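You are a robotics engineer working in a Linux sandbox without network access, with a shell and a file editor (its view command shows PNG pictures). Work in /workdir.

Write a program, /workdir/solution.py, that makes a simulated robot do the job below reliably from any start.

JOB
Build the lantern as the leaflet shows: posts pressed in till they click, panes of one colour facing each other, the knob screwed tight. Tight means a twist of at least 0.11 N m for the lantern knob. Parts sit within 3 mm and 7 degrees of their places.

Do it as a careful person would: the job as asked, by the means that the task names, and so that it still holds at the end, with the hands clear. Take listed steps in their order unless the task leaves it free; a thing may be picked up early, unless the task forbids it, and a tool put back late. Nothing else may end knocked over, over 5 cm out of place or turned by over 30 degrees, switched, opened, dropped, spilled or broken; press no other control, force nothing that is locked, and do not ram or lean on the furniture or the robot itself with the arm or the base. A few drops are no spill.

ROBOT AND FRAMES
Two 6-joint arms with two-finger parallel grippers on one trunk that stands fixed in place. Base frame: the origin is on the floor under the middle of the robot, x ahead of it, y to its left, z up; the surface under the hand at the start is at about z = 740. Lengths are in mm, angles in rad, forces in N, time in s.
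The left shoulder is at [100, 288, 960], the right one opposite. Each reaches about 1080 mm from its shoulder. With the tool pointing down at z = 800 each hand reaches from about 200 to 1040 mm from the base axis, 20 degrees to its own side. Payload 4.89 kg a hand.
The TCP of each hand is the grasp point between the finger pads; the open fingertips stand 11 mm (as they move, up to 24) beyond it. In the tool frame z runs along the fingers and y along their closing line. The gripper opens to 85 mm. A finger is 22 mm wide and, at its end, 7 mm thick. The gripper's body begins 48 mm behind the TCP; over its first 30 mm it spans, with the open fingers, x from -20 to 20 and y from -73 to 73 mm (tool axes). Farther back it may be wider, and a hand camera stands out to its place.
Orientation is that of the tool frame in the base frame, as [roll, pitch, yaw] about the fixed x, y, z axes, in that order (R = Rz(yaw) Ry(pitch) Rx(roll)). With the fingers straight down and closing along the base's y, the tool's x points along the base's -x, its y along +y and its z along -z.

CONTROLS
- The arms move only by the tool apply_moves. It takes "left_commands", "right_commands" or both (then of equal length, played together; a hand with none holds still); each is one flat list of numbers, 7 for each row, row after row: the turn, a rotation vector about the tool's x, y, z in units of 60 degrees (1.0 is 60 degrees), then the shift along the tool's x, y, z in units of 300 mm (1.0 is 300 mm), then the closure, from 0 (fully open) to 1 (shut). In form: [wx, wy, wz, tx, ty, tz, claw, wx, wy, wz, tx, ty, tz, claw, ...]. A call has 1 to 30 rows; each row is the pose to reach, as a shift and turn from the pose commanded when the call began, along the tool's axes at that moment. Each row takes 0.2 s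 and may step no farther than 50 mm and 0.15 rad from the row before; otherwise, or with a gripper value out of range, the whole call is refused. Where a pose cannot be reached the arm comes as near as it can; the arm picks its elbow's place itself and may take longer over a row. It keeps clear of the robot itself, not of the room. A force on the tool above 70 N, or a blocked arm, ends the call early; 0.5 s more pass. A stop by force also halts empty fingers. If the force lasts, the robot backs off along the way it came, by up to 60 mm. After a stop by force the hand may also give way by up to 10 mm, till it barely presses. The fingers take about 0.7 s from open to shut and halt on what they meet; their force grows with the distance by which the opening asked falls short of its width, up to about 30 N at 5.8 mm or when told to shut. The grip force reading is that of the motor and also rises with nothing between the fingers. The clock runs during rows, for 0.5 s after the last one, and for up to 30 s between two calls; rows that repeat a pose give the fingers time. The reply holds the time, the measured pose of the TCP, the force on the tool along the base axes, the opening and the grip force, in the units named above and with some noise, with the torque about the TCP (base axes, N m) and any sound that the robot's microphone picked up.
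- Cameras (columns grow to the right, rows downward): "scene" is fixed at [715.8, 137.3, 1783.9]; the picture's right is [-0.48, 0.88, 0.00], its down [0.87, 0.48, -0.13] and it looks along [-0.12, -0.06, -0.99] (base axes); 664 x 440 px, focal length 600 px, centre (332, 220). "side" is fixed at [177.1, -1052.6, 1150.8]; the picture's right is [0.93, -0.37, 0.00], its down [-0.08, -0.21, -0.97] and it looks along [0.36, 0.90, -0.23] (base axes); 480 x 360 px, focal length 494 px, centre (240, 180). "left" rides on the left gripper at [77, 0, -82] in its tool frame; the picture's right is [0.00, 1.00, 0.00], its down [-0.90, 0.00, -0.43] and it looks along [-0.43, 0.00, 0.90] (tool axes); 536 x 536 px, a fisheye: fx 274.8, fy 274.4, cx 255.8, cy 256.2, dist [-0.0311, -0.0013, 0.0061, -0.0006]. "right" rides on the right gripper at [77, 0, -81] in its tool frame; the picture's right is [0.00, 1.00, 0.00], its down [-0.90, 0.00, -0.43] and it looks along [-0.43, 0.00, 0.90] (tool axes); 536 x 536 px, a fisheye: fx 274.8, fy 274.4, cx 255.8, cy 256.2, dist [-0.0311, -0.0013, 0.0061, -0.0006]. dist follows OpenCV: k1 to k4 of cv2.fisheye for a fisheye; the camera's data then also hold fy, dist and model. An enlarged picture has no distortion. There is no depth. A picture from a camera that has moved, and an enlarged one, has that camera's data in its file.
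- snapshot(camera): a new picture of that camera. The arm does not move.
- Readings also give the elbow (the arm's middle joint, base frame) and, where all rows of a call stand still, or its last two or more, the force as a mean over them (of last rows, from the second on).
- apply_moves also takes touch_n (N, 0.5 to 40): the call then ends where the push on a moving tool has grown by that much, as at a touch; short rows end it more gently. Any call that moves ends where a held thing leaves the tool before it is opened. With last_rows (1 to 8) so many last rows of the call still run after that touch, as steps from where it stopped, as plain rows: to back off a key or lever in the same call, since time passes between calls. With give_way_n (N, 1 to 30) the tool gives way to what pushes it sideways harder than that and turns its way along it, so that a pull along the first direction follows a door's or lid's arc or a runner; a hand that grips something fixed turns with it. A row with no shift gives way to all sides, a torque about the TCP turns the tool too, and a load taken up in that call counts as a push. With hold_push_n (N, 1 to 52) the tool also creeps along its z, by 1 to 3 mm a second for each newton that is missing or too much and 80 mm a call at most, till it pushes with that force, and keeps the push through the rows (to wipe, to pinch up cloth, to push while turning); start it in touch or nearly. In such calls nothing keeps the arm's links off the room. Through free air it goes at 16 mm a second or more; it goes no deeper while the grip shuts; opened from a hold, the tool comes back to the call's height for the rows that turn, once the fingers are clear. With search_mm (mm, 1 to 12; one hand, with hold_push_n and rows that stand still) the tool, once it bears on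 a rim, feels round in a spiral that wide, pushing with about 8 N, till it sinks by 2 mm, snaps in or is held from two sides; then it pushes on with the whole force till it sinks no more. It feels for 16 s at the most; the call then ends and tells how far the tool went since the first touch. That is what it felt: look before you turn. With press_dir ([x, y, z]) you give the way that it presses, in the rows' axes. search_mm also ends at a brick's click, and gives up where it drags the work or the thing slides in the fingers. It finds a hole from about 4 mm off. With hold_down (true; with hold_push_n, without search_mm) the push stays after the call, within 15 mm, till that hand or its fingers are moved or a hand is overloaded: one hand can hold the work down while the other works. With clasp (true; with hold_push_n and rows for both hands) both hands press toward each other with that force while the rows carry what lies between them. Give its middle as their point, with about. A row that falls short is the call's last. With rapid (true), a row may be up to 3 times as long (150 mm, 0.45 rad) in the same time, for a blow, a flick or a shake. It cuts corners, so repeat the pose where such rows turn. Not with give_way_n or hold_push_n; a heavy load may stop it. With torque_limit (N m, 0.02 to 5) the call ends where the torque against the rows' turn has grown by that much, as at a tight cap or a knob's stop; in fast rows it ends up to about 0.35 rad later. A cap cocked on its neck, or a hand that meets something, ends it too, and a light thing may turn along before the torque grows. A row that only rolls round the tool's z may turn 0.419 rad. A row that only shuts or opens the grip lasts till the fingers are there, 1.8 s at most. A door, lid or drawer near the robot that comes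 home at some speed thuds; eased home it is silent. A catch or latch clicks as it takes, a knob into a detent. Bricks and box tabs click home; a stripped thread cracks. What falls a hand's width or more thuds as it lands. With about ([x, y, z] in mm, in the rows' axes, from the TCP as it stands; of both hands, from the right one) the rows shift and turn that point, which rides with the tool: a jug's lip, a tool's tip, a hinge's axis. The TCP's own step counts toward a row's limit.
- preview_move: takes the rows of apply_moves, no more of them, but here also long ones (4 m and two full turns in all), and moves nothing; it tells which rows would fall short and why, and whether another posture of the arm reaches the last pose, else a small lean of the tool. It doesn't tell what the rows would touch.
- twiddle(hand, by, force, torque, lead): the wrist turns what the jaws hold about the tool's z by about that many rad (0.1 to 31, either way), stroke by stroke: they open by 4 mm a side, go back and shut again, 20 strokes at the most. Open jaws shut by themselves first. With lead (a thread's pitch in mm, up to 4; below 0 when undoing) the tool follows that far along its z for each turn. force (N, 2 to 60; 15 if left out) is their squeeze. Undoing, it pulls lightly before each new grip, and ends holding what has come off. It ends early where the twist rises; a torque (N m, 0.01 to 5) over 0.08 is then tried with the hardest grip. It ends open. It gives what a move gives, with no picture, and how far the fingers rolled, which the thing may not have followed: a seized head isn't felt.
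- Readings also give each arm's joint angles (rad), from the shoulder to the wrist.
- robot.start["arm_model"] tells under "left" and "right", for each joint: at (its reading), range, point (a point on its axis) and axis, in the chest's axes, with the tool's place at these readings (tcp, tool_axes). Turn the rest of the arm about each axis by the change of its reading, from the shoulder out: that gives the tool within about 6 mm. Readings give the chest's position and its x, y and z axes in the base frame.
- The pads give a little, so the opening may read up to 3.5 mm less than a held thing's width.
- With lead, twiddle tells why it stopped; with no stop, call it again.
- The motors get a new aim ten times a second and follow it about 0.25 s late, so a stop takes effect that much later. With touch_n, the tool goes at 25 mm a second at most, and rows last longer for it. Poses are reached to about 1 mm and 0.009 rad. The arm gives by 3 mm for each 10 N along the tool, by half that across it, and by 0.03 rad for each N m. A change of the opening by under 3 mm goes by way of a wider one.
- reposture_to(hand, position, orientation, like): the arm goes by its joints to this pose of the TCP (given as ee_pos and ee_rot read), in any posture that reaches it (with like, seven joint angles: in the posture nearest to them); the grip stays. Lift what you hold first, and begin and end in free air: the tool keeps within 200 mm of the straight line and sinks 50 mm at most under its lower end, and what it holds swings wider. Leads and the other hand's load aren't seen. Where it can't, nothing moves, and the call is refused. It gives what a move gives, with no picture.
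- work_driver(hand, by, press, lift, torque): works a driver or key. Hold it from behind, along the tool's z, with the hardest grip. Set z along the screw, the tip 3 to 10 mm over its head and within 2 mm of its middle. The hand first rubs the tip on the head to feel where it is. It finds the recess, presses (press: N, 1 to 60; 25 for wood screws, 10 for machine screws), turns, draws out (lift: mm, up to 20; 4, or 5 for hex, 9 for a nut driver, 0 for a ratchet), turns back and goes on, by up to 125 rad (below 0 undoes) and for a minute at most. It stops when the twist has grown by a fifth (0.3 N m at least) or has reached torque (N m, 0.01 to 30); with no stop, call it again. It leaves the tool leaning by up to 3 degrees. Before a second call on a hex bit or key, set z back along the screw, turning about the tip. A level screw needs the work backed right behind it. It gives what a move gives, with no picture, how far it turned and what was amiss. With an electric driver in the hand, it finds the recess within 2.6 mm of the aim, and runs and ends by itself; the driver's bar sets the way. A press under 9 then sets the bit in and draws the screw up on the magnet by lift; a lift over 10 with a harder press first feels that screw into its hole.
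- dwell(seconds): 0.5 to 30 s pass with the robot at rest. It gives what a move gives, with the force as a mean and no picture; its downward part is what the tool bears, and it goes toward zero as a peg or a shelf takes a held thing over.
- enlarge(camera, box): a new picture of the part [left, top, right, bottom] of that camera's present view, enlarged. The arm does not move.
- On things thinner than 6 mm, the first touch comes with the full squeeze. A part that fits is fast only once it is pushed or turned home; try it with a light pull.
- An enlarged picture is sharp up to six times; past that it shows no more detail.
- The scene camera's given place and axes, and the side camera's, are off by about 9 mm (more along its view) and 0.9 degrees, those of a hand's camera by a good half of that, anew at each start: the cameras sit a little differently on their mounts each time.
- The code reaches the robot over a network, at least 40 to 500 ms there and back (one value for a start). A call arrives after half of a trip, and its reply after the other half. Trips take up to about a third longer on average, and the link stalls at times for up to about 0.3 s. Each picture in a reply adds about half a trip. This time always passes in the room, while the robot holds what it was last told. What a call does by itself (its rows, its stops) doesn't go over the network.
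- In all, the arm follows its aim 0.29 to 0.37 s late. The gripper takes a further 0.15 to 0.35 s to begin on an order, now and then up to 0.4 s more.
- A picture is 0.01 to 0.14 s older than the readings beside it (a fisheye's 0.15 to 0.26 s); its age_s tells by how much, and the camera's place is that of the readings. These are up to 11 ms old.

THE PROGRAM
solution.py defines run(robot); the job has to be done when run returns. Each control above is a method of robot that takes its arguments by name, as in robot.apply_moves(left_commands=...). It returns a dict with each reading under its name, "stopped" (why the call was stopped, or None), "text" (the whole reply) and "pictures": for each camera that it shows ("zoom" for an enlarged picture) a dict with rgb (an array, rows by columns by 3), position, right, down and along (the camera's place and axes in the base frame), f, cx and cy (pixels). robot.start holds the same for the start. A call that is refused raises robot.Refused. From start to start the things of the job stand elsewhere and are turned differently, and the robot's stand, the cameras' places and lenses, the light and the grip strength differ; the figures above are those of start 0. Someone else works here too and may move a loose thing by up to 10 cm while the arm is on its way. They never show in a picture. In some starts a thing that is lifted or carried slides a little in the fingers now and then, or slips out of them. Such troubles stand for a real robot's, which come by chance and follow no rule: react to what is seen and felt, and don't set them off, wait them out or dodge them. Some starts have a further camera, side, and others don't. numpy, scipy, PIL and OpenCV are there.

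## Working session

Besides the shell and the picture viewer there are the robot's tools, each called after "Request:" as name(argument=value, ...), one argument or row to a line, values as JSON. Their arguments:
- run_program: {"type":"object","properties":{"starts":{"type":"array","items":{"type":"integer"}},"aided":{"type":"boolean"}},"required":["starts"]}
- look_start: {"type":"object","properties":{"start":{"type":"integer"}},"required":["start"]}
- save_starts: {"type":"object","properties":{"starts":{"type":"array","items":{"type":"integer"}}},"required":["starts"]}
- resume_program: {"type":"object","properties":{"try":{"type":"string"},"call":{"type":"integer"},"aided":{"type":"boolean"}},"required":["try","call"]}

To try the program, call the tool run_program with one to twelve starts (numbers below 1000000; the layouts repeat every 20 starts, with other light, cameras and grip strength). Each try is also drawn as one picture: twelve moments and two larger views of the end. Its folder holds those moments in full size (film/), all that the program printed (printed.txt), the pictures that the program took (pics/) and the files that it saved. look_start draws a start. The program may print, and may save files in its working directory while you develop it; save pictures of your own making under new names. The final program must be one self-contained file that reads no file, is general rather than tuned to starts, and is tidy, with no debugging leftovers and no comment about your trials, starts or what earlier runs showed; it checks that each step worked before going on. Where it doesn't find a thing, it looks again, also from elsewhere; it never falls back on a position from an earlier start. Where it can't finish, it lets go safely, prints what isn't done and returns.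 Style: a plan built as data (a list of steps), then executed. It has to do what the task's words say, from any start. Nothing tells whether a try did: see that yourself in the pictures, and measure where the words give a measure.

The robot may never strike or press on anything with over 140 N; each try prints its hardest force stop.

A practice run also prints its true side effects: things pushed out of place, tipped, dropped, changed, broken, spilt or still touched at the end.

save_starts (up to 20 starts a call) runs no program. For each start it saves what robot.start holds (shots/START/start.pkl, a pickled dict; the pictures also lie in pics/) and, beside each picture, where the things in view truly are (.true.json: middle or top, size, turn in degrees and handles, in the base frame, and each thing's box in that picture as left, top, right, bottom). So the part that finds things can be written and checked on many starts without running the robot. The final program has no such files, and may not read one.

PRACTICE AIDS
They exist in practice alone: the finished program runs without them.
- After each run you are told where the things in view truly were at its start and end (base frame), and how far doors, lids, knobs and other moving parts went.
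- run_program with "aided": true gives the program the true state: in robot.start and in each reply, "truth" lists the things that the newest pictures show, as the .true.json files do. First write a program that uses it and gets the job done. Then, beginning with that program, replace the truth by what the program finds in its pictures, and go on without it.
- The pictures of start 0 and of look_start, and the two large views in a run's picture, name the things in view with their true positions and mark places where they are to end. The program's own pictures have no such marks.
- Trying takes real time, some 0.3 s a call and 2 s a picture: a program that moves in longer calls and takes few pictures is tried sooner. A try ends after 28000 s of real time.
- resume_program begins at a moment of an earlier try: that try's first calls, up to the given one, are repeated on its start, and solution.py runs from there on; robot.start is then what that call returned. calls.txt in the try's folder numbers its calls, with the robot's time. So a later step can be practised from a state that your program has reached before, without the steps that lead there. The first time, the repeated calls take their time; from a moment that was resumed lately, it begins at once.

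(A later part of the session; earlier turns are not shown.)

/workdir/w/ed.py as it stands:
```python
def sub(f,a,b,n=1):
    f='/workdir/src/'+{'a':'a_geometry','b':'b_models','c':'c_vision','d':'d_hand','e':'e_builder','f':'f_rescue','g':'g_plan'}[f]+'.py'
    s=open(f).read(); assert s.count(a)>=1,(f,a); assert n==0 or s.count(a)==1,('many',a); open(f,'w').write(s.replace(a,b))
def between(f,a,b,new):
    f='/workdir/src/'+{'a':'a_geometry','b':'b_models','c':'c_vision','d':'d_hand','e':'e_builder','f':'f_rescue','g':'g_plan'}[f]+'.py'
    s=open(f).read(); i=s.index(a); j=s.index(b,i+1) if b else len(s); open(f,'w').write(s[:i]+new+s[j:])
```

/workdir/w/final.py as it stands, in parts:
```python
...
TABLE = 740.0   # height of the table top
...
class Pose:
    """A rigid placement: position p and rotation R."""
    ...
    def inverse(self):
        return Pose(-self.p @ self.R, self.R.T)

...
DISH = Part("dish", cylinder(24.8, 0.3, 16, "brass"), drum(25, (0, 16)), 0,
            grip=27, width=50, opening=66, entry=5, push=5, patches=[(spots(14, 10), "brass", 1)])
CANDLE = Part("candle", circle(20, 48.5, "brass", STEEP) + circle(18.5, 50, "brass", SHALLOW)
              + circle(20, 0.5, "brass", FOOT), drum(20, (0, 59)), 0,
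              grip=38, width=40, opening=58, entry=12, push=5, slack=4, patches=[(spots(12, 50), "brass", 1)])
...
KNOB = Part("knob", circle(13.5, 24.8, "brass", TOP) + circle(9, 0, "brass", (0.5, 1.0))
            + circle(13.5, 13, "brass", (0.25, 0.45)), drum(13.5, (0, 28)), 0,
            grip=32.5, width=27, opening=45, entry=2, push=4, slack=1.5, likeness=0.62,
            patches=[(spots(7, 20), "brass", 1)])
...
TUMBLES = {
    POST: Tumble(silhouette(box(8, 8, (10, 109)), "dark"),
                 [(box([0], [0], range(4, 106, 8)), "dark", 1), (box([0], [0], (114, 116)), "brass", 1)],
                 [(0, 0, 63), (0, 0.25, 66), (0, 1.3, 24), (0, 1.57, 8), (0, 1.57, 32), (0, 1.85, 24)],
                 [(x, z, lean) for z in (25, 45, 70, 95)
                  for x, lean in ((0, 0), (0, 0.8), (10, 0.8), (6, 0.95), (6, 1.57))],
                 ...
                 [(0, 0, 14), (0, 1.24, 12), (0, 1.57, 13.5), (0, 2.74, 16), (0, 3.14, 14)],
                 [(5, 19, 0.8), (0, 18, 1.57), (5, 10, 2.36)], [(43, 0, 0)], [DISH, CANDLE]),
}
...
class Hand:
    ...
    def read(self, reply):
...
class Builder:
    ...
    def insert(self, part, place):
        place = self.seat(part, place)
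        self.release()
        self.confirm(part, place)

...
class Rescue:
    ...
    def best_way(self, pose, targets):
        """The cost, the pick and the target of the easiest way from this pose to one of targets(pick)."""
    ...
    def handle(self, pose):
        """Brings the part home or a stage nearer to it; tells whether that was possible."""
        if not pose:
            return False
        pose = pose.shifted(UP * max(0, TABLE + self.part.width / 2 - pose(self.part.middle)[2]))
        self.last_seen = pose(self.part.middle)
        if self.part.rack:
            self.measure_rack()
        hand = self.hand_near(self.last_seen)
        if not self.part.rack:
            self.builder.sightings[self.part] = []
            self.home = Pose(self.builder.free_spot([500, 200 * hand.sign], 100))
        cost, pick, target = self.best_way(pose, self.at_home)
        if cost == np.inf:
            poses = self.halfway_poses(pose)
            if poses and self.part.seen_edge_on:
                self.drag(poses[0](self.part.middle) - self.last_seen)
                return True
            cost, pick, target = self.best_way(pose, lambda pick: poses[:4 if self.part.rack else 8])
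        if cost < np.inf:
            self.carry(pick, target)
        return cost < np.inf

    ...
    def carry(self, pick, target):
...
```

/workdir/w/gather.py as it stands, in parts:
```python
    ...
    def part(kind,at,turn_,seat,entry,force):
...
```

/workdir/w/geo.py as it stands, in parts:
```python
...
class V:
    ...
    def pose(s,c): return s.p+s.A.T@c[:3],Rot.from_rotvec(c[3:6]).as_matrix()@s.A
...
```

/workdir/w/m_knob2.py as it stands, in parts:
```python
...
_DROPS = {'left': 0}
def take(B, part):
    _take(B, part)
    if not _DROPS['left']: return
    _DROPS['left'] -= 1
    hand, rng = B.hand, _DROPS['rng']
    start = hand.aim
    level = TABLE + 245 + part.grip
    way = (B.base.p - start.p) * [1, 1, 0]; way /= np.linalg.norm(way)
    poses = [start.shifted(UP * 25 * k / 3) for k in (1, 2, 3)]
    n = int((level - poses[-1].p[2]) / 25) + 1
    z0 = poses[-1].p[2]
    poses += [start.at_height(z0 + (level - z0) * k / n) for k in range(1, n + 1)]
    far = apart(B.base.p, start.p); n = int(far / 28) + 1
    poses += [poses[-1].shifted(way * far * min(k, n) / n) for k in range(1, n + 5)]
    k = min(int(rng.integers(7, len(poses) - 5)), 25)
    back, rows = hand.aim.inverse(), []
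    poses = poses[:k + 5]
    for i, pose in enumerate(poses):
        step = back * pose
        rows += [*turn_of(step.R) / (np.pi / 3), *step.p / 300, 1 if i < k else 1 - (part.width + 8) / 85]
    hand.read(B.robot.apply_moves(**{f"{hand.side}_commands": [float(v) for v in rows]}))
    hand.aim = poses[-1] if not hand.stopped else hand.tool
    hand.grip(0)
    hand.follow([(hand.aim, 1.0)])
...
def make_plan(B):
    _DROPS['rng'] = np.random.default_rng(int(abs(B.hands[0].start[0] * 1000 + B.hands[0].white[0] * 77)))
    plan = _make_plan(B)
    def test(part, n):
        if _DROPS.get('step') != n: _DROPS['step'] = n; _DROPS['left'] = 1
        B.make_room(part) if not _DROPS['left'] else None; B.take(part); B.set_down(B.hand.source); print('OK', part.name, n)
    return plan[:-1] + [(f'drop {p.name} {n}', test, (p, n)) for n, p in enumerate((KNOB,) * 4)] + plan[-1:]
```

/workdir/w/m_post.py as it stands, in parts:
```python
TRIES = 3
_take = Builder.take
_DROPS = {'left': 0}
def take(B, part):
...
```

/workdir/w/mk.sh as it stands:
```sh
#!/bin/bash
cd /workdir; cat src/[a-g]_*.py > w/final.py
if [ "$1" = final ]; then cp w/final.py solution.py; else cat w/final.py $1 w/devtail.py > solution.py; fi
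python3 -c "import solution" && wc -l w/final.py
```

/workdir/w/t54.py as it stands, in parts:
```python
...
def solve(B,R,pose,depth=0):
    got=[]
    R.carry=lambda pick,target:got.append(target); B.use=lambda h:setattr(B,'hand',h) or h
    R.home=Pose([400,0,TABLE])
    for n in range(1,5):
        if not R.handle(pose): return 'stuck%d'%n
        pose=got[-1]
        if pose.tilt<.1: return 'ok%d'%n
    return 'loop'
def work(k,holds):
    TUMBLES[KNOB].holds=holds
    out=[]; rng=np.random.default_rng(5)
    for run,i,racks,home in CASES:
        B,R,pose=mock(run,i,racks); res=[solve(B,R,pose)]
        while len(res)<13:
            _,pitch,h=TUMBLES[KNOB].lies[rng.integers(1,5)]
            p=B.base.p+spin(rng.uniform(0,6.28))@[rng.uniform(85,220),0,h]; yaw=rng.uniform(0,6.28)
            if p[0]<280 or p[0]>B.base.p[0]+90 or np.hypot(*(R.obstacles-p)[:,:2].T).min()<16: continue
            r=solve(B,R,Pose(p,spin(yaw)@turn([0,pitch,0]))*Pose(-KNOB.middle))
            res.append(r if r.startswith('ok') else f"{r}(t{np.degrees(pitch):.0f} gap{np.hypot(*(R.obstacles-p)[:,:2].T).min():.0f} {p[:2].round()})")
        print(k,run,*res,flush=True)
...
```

```bash
cd /workdir && python3 - <<'E'
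import sys
sys.path.insert(0,'w')
from ed import *
sub('b','''                 [(5, 19, 0.8), (0, 18, 1.57), (5, 10, 2.36)], [(43, 0, 0)], [DISH, CANDLE]),''','''                 [(0, 18, 0), (3, 18, 0.4), (5, 19, 0.8), (0, 18, 1.57), (5, 10, 2.36)], [(43, 0, 0)], [DISH, CANDLE]),''')
sub('f','''        if cost < np.inf:
            self.carry(pick, target)
''','''        if cost == np.inf and self.part is KNOB:  # it is nearly a ball, so it can be moved as it lies with any grip
            cost, pick, target = self.best_way(Pose(self.last_seen - KNOB.middle), self.at_home)
        if cost < np.inf:
            self.carry(pick, target)
''')
s=open('w/t54.py').read()
s=s.replace("R.carry=lambda pick,target:got.append(target)","R.carry=lambda pick,target:got.append(target*pick.pose.inverse()*pose if pick.pose.tilt<.01 else target)")
s=s.replace("range(1,5):","range(1,6):").replace("    TUMBLES[KNOB].holds=holds\n","").replace("default_rng(5)","default_rng(5+k)")
open('w/t54.py','w').write(s)
E
w/mk.sh; awk 'length>120' w/final.py; sed -n '/    def handle/,/    def drag/p' src/f_rescue.py; time timeout 560 python3 w/t54.py
```

```text
1596 w/final.py
    def handle(self, pose):
        """Brings the part home or a stage nearer to it; tells whether that was possible."""
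        if not pose:
            return False
        pose = pose.shifted(UP * max(0, TABLE + self.part.width / 2 - pose(self.part.middle)[2]))
        self.last_seen = pose(self.part.middle)
        if self.part.rack:
            self.measure_rack()
        hand = self.hand_near(self.last_seen)
        if not self.part.rack:
            self.builder.sightings[self.part] = []
            self.home = Pose(self.builder.free_spot([500, 200 * hand.sign], 100))
        cost, pick, target = self.best_way(pose, self.at_home)
        if cost == np.inf:
            poses = self.halfway_poses(pose)
            if poses and self.part.seen_edge_on:
                self.drag(poses[0](self.part.middle) - self.last_seen)
                return True
            cost, pick, target = self.best_way(pose, lambda pick: poses[:4 if self.part.rack else 8])
        if cost == np.inf and self.part is KNOB:  # it is nearly a ball, so it can be moved as it lies with any grip
            cost, pick, target = self.best_way(Pose(self.last_seen - KNOB.middle), self.at_home)
        if cost < np.inf:
            self.carry(pick, target)
        return cost < np.inf

    def drag(self, by):
1 039_start111 ok2 ok2 ok4 ok2 ok2 ok1 ok1 ok2 ok3 ok3 ok1 ok3 stuck1(t90 gap22 [579. 218.])
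0 039_start111 ok2 ok4 ok2 ok2 ok2 ok2 ok3 ok1 ok3 ok2 ok2 ok4 ok3
1 039_start107 ok3 ok3 ok4 ok3 ok3 loop(t157 gap113 [299. 423.]) ok2 ok1 ok1 ok1 ok3 ok1 ok3
0 039_start107 ok3 ok1 ok3 ok4 ok3 ok1 ok3 ok1 ok2 ok3 ok4 ok4 ok3
1 039_start115 ok2 ok3 ok1 ok2 ok1 ok1 ok1 ok2 ok2 ok1 ok1 ok4 ok2
0 039_start115 ok2 stuck1(t180 gap18 [794.  52.]) ok1 ok2 ok1 ok2 ok3 ok4 ok2 ok2 ok3 ok4 ok2
real	3m8.691s
user	5m51.893s
sys	0m0.574s
```

```bash
cd /workdir && python3 - <<'E'
s=open('w/m_knob2.py').read()
s=s.replace("level = TABLE + 245 + part.grip","level = TABLE + (245 if part is KNOB else 175) + part.grip")
s=s.replace("    k = min(int(rng.integers(7, len(poses) - 5)), 25)\n","    k = min(int(rng.integers(7, len(poses) - 5)), 25) if part is KNOB else int(rng.integers(5, 11))\n")
s=s.replace("    return plan[:-1] + [(f'drop {p.name} {n}', test, (p, n)) for n, p in enumerate((KNOB,) * 4)] + plan[-1:]",
"""    def once(action):
        def act(*a):
            if _DROPS.get('step') is not a[-1]: _DROPS['step'] = a[-1]; _DROPS['left'] = 1
            action(*a)
        return act
    for k in (6, 8): plan[k] = (plan[k][0], once(plan[k][1]), plan[k][2])
    return plan[:-1] + [(f'drop {p.name} {n}', test, (p, n)) for n, p in enumerate((KNOB,) * 3)] + plan[-1:]""")
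s+='''
TRIES = 3
'''
open('w/m_knob3.py','w').write(s)
E
w/mk.sh w/m_knob3.py
```

```text
1596 w/final.py
```

Request:
run_program(
  starts=[111,107,115,116],
  aided=true,
)

```text
start 111: the program ran to its end; ended at 2033 s after 1261 calls; force stops 0; side effects: lantern knob was dropped, not set down; lantern post was dropped, not set down; lantern candle was dropped, not set down; picture: runs/040_start111/film.png
truly, at the start (base frame, mm): lantern base middle [653.0, 43.0, 755.0], turned 1.0 degrees; candle dish middle [534.0, -1.0, 748.0], turned -27.0 degrees; beeswax candle middle [411.0, -257.0, 769.0], turned 57.0 degrees; orange pane middle [606.0, 281.0, 794.0], turned -67.0 degrees; orange pane middle [690.0, 318.0, 794.0], turned -67.0 degrees; green pane middle [648.0, 300.0, 794.0], turned -67.0 degrees; green pane middle [733.0, 336.0, 794.0], turned -67.0 degrees; lantern frame middle [695.0, -189.0, 746.0], turned -175.0 degrees; lantern hood middle [457.0, 138.0, 769.0], turned -36.0 degrees; lantern post middle [563.0, 176.0, 806.0], turned -90.0 degrees; lantern post middle [609.0, 175.0, 806.0], turned -90.0 degrees; lantern post middle [655.0, 175.0, 806.0], turned -90.0 degrees; lantern post middle [701.0, 175.0, 806.0], turned -90.0 degrees; lantern knob middle [397.0, -82.0, 754.0], turned 140.0 degrees; carousel vane middle [536.0, -373.0, 763.0], turned 90.0 degrees; carousel vane middle [584.0, -373.0, 763.0], turned 90.0 degrees
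truly, at the end (base frame, mm): lantern base middle [651.0, 43.0, 755.0], turned 0.0 degrees; candle dish middle [652.0, 43.0, 774.0], turned -7.0 degrees; beeswax candle middle [652.0, 43.0, 799.0], turned 25.0 degrees; orange pane middle [700.0, 43.0, 815.0], turned -90.0 degrees; orange pane middle [603.0, 43.0, 815.0], turned -90.0 degrees; green pane middle [651.0, -4.0, 815.0], turned 0.0 degrees; green pane middle [651.0, 91.0, 815.0], turned 0.0 degrees; lantern frame middle [651.0, 44.0, 873.0], turned 180.0 degrees; lantern hood middle [651.0, 44.0, 900.0], turned -1.0 degrees; lantern post middle [699.0, -5.0, 816.0], turned -90.0 degrees; lantern post middle [699.0, 91.0, 816.0], turned 90.0 degrees; lantern post middle [603.0, -5.0, 816.0], turned -90.0 degrees; lantern post middle [603.0, 91.0, 816.0], turned -90.0 degrees; lantern knob middle [651.0, 44.0, 933.0], turned 82.0 degrees; carousel vane middle [488.0, -373.0, 763.0], turned 90.0 degrees; carousel vane middle [536.0, -373.0, 763.0], turned 90.0 degrees
stand the candle in the dish: the candle slipped out of the fingers
press in the second post: the post slipped out of the fingers
drop knob 0: the knob slipped out of the fingers
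OK knob 0
drop knob 1: the knob slipped out of the fingers
OK knob 1
drop knob 2: the knob slipped out of the fingers
OK knob 2
The knob is tight at 0.16 N m.
The lantern is built.

start 107: the program ran to its end; ended at 1619 s after 781 calls; force stops 0; side effects: lantern post was dropped, not set down; lantern candle was dropped, not set down; lantern knob was dropped, not set down; picture: runs/040_start107/film.png
truly, at the start (base frame, mm): lantern base middle [339.0, 250.0, 755.0], turned 96.0 degrees; candle dish middle [530.0, -56.0, 748.0], turned 59.0 degrees; beeswax candle middle [374.0, -62.0, 769.0], turned -47.0 degrees; orange pane middle [476.0, 218.0, 794.0], turned -80.0 degrees; orange pane middle [566.0, 235.0, 794.0], turned -80.0 degrees; green pane middle [521.0, 227.0, 794.0], turned -80.0 degrees; green pane middle [611.0, 243.0, 794.0], turned -80.0 degrees; lantern frame middle [617.0, -223.0, 746.0], turned 166.0 degrees; lantern hood middle [367.0, -174.0, 769.0], turned -61.0 degrees; lantern post middle [505.0, 70.0, 806.0], turned -74.0 degrees; lantern post middle [549.0, 83.0, 806.0], turned -74.0 degrees; lantern post middle [593.0, 96.0, 806.0], turned -74.0 degrees; lantern post middle [637.0, 109.0, 806.0], turned -74.0 degrees; lantern knob middle [477.0, -248.0, 754.0], turned 29.0 degrees; pane holder middle [544.0, 231.0, 752.0], turned 10.0 degrees; post holder middle [571.0, 90.0, 748.0], turned 16.0 degrees
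truly, at the end (base frame, mm): lantern base middle [339.0, 250.0, 755.0], turned 96.0 degrees; candle dish middle [338.0, 250.0, 774.0], turned 85.0 degrees; beeswax candle middle [339.0, 250.0, 799.0], turned -92.0 degrees; orange pane middle [387.0, 255.0, 815.0], turned -84.0 degrees; orange pane middle [292.0, 244.0, 815.0], turned -84.0 degrees; green pane middle [345.0, 202.0, 815.0], turned 6.0 degrees; green pane middle [334.0, 298.0, 815.0], turned 6.0 degrees; lantern frame middle [339.0, 250.0, 873.0], turned -174.0 degrees; lantern hood middle [339.0, 250.0, 900.0], turned 4.0 degrees; lantern post middle [392.0, 207.0, 816.0], turned -84.0 degrees; lantern post middle [381.0, 303.0, 816.0], turned -84.0 degrees; lantern post middle [296.0, 197.0, 816.0], turned -84.0 degrees; lantern post middle [286.0, 292.0, 816.0], turned -84.0 degrees; lantern knob middle [339.0, 250.0, 933.0], turned -37.0 degrees; carousel vane middle [484.0, -423.0, 763.0], turned 90.0 degrees; carousel vane middle [436.0, -423.0, 763.0], turned 90.0 degrees
tune the right camera: the base is not where it was seen
stand the candle in the dish: the candle slipped out of the fingers
press in the second post: the post slipped out of the fingers
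lay the frame on the posts: the frame is not between the fingers
drop knob 0: the knob slipped out of the fingers
OK knob 0
drop knob 1: the knob slipped out of the fingers
OK knob 1
drop knob 2: the knob slipped out of the fingers
OK knob 2
The knob is tight at 0.23 N m.
The lantern is built.

start 115: the program ran to its end; ended at 660 s after 323 calls; force stops 0; side effects: lantern candle on the floor; picture: runs/040_start115/film.png
truly, at the start (base frame, mm): lantern base middle [709.0, 23.0, 755.0], turned -91.0 degrees; candle dish middle [521.0, 77.0, 748.0], turned -17.0 degrees; beeswax candle middle [469.0, -58.0, 769.0], turned 63.0 degrees; orange pane middle [507.0, 313.0, 794.0], turned -83.0 degrees; orange pane middle [599.0, 324.0, 794.0], turned -83.0 degrees; green pane middle [553.0, 318.0, 794.0], turned -83.0 degrees; green pane middle [645.0, 329.0, 794.0], turned -83.0 degrees; lantern frame middle [764.0, -204.0, 746.0], turned -83.0 degrees; lantern hood middle [555.0, -20.0, 769.0], turned 179.0 degrees; lantern post middle [589.0, 162.0, 806.0], turned -73.0 degrees; lantern post middle [633.0, 175.0, 806.0], turned -73.0 degrees; lantern post middle [677.0, 189.0, 806.0], turned -73.0 degrees; lantern post middle [721.0, 203.0, 806.0], turned -73.0 degrees; lantern knob middle [595.0, -284.0, 754.0], turned 167.0 degrees; pane holder middle [576.0, 321.0, 752.0], turned 7.0 degrees; post holder middle [655.0, 182.0, 748.0], turned 17.0 degrees
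truly, at the end (base frame, mm): lantern base middle [709.0, 23.0, 755.0], turned -91.0 degrees; candle dish middle [709.0, 23.0, 774.0], turned -99.0 degrees; beeswax candle middle [402.0, 54.0, 20.0], turned -109.0 degrees; orange pane middle [507.0, 313.0, 794.0], turned -83.0 degrees; orange pane middle [599.0, 324.0, 794.0], turned -83.0 degrees; green pane middle [553.0, 318.0, 794.0], turned -83.0 degrees; green pane middle [645.0, 329.0, 794.0], turned -83.0 degrees; lantern frame middle [764.0, -204.0, 746.0], turned -83.0 degrees; lantern hood middle [558.0, -19.0, 769.0], turned -178.0 degrees; lantern post middle [589.0, 162.0, 806.0], turned -73.0 degrees; lantern post middle [633.0, 175.0, 806.0], turned -73.0 degrees; lantern post middle [677.0, 189.0, 806.0], turned -73.0 degrees; lantern post middle [721.0, 203.0, 806.0], turned -73.0 degrees; lantern knob middle [595.0, -284.0, 754.0], turned 167.0 degrees; carousel vane middle [538.0, -373.0, 763.0], turned 90.0 degrees; carousel vane middle [586.0, -373.0, 763.0], turned 90.0 degrees
stand the candle in the dish: the candle slipped out of the fingers
stand the candle in the dish: the candle is not in sight
stand the candle in the dish: the candle is not in sight
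Not done: stand the candle in the dish; press in the first post; press in the second post; press in the third post; press in the fourth post; slide in the first orange pane; slide in the second orange pane, facing it; slide in the first green pane; slide in the second green pane, facing it; lay the frame on the posts; set the hood into the frame; drop knob 0; drop knob 1; drop knob 2; screw the knob tight

start 116: the program ran to its end; ended at 1635 s after 1041 calls; force stops 0; side effects: lantern knob was dropped, not set down; lantern candle was dropped, not set down; lantern post was dropped, not set down; picture: runs/040_start116/film.png
truly, at the start (base frame, mm): lantern base middle [736.0, -7.0, 755.0], turned -41.0 degrees; candle dish middle [467.0, 25.0, 748.0], turned -38.0 degrees; beeswax candle middle [560.0, -81.0, 769.0], turned 147.0 degrees; orange pane middle [549.0, 220.0, 794.0], turned -79.0 degrees; orange pane middle [640.0, 238.0, 794.0], turned -79.0 degrees; green pane middle [595.0, 229.0, 794.0], turned -79.0 degrees; green pane middle [685.0, 247.0, 794.0], turned -79.0 degrees; lantern frame middle [758.0, -244.0, 746.0], turned -110.0 degrees; lantern hood middle [573.0, -183.0, 769.0], turned 122.0 degrees; lantern post middle [599.0, 125.0, 806.0], turned -90.0 degrees; lantern post middle [645.0, 125.0, 806.0], turned -90.0 degrees; lantern post middle [691.0, 125.0, 806.0], turned -90.0 degrees; lantern post middle [737.0, 125.0, 806.0], turned -90.0 degrees; lantern knob middle [453.0, -170.0, 754.0], turned -85.0 degrees; pane holder middle [617.0, 234.0, 752.0], turned 11.0 degrees; post holder middle [668.0, 125.0, 748.0], turned 0.0 degrees
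truly, at the end (base frame, mm): lantern base middle [734.0, -7.0, 755.0], turned -40.0 degrees; candle dish middle [733.0, -6.0, 774.0], turned -57.0 degrees; beeswax candle middle [733.0, -6.0, 799.0], turned 125.0 degrees; orange pane middle [770.0, -37.0, 815.0], turned 50.0 degrees; orange pane middle [697.0, 24.0, 815.0], turned 50.0 degrees; green pane middle [703.0, -43.0, 815.0], turned -40.0 degrees; green pane middle [765.0, 30.0, 815.0], turned -40.0 degrees; lantern frame middle [734.0, -7.0, 873.0], turned -41.0 degrees; lantern hood middle [734.0, -7.0, 900.0], turned 138.0 degrees; lantern post middle [740.0, -74.0, 816.0], turned -40.0 degrees; lantern post middle [801.0, -1.0, 816.0], turned 140.0 degrees; lantern post middle [728.0, 61.0, 816.0], turned -40.0 degrees; lantern post middle [666.0, -13.0, 816.0], turned -130.0 degrees; lantern knob middle [734.0, -7.0, 933.0], turned 76.0 degrees; carousel vane middle [538.0, -423.0, 763.0], turned 90.0 degrees; carousel vane middle [586.0, -423.0, 763.0], turned 90.0 degrees
stand the candle in the dish: the candle slipped out of the fingers
press in the second post: the post slipped out of the fingers
standing up the post: the fingers did not close on the post
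drop knob 0: the knob slipped out of the fingers
OK knob 0
drop knob 1: the knob slipped out of the fingers
OK knob 1
drop knob 2: the knob slipped out of the fingers
OK knob 2
The knob is tight at 0.17 N m.
The lantern is built.
```

```bash
cd /workdir && w/mk.sh final && cp solution.py keep/final_041.py && wc -l solution.py && python3 -c "import ast;ast.parse(open('solution.py').read())" && tail -60 solution.py && grep -n -i -E "truth|debug|imwrite|open\(|TODO|start [0-9]" solution.py
```

```text
1596 w/final.py
1596 solution.py
        self.builder.set_down(target)
        self.last_seen = target(part.middle)


# ---------------------------------------------------------------- the plan

def place(x, y, z, yaw=0.0):
    return Pose([x, y, z], spin(yaw))


def make_plan(builder):
    """The steps as (what is done, action, arguments), in the leaflet's order."""
    left, right = builder.hands
    return [
        ("find the base", builder.find_base, ()),
        ("tune the right camera", builder.calibrate, (right,)),
        ("tune the left camera", builder.calibrate, (left,)),
        ("find the parts", builder.survey, ()),
        ("lay the knob within reach", builder.make_room, (KNOB,)),
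        ("set the dish into the ring", builder.insert, (DISH, place(0, 0, 26))),
        ("stand the candle in the dish", builder.insert, (CANDLE, place(0, 0, 30))),
        ("press in the first post", builder.insert, (POST, place(48, -48, 16))),
        ("press in the second post", builder.insert, (POST, place(48, 48, 16))),
        ("press in the third post", builder.insert, (POST, place(-48, -48, 16))),
        ("press in the fourth post", builder.insert, (POST, place(-48, 48, 16))),
        ("slide in the first orange pane", builder.insert, (ORANGE, place(48, 0, 26, QUARTER))),
        ("slide in the second orange pane, facing it", builder.insert, (ORANGE, place(-48, 0, 26, QUARTER))),
        ("slide in the first green pane", builder.insert, (GREEN, place(0, -48, 26))),
        ("slide in the second green pane, facing it", builder.insert, (GREEN, place(0, 48, 26))),
        ("lay the frame on the posts", builder.insert, (FRAME, place(0, 0, 126))),
        ("set the hood into the frame", builder.insert, (HOOD, place(0, 0, 131))),
        ("screw the knob tight", builder.screw_on, (KNOB, place(0, 0, 179))),
    ]


def carry_out(builder, title, action, arguments):
    """Tries one step a few times; tells whether it is done."""
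    troubles = Trouble, builder.robot.Refused, ValueError  # the last from a search that finds nothing to choose from
    for _ in range(TRIES):
        try:
            action(*arguments)
            return True
        except troubles as trouble:
            print(f"{title}: {trouble}")
            try:
                builder.back_off()
                if isinstance(trouble, Lost) and trouble.part in TUMBLES and trouble.part in builder.homes:
                    Rescue(builder, trouble.part).run()
            except troubles as further:
                print(f"{title}: {further}")
    return False


def run(robot):
    builder = Builder(robot)
    plan = make_plan(builder)
    while plan and carry_out(builder, *plan[0]):
        plan.pop(0)
    carry_out(builder, "take the hands away", builder.withdraw, ())
    print("Not done: " + "; ".join(step[0] for step in plan) if plan else "The lantern is built.")
```

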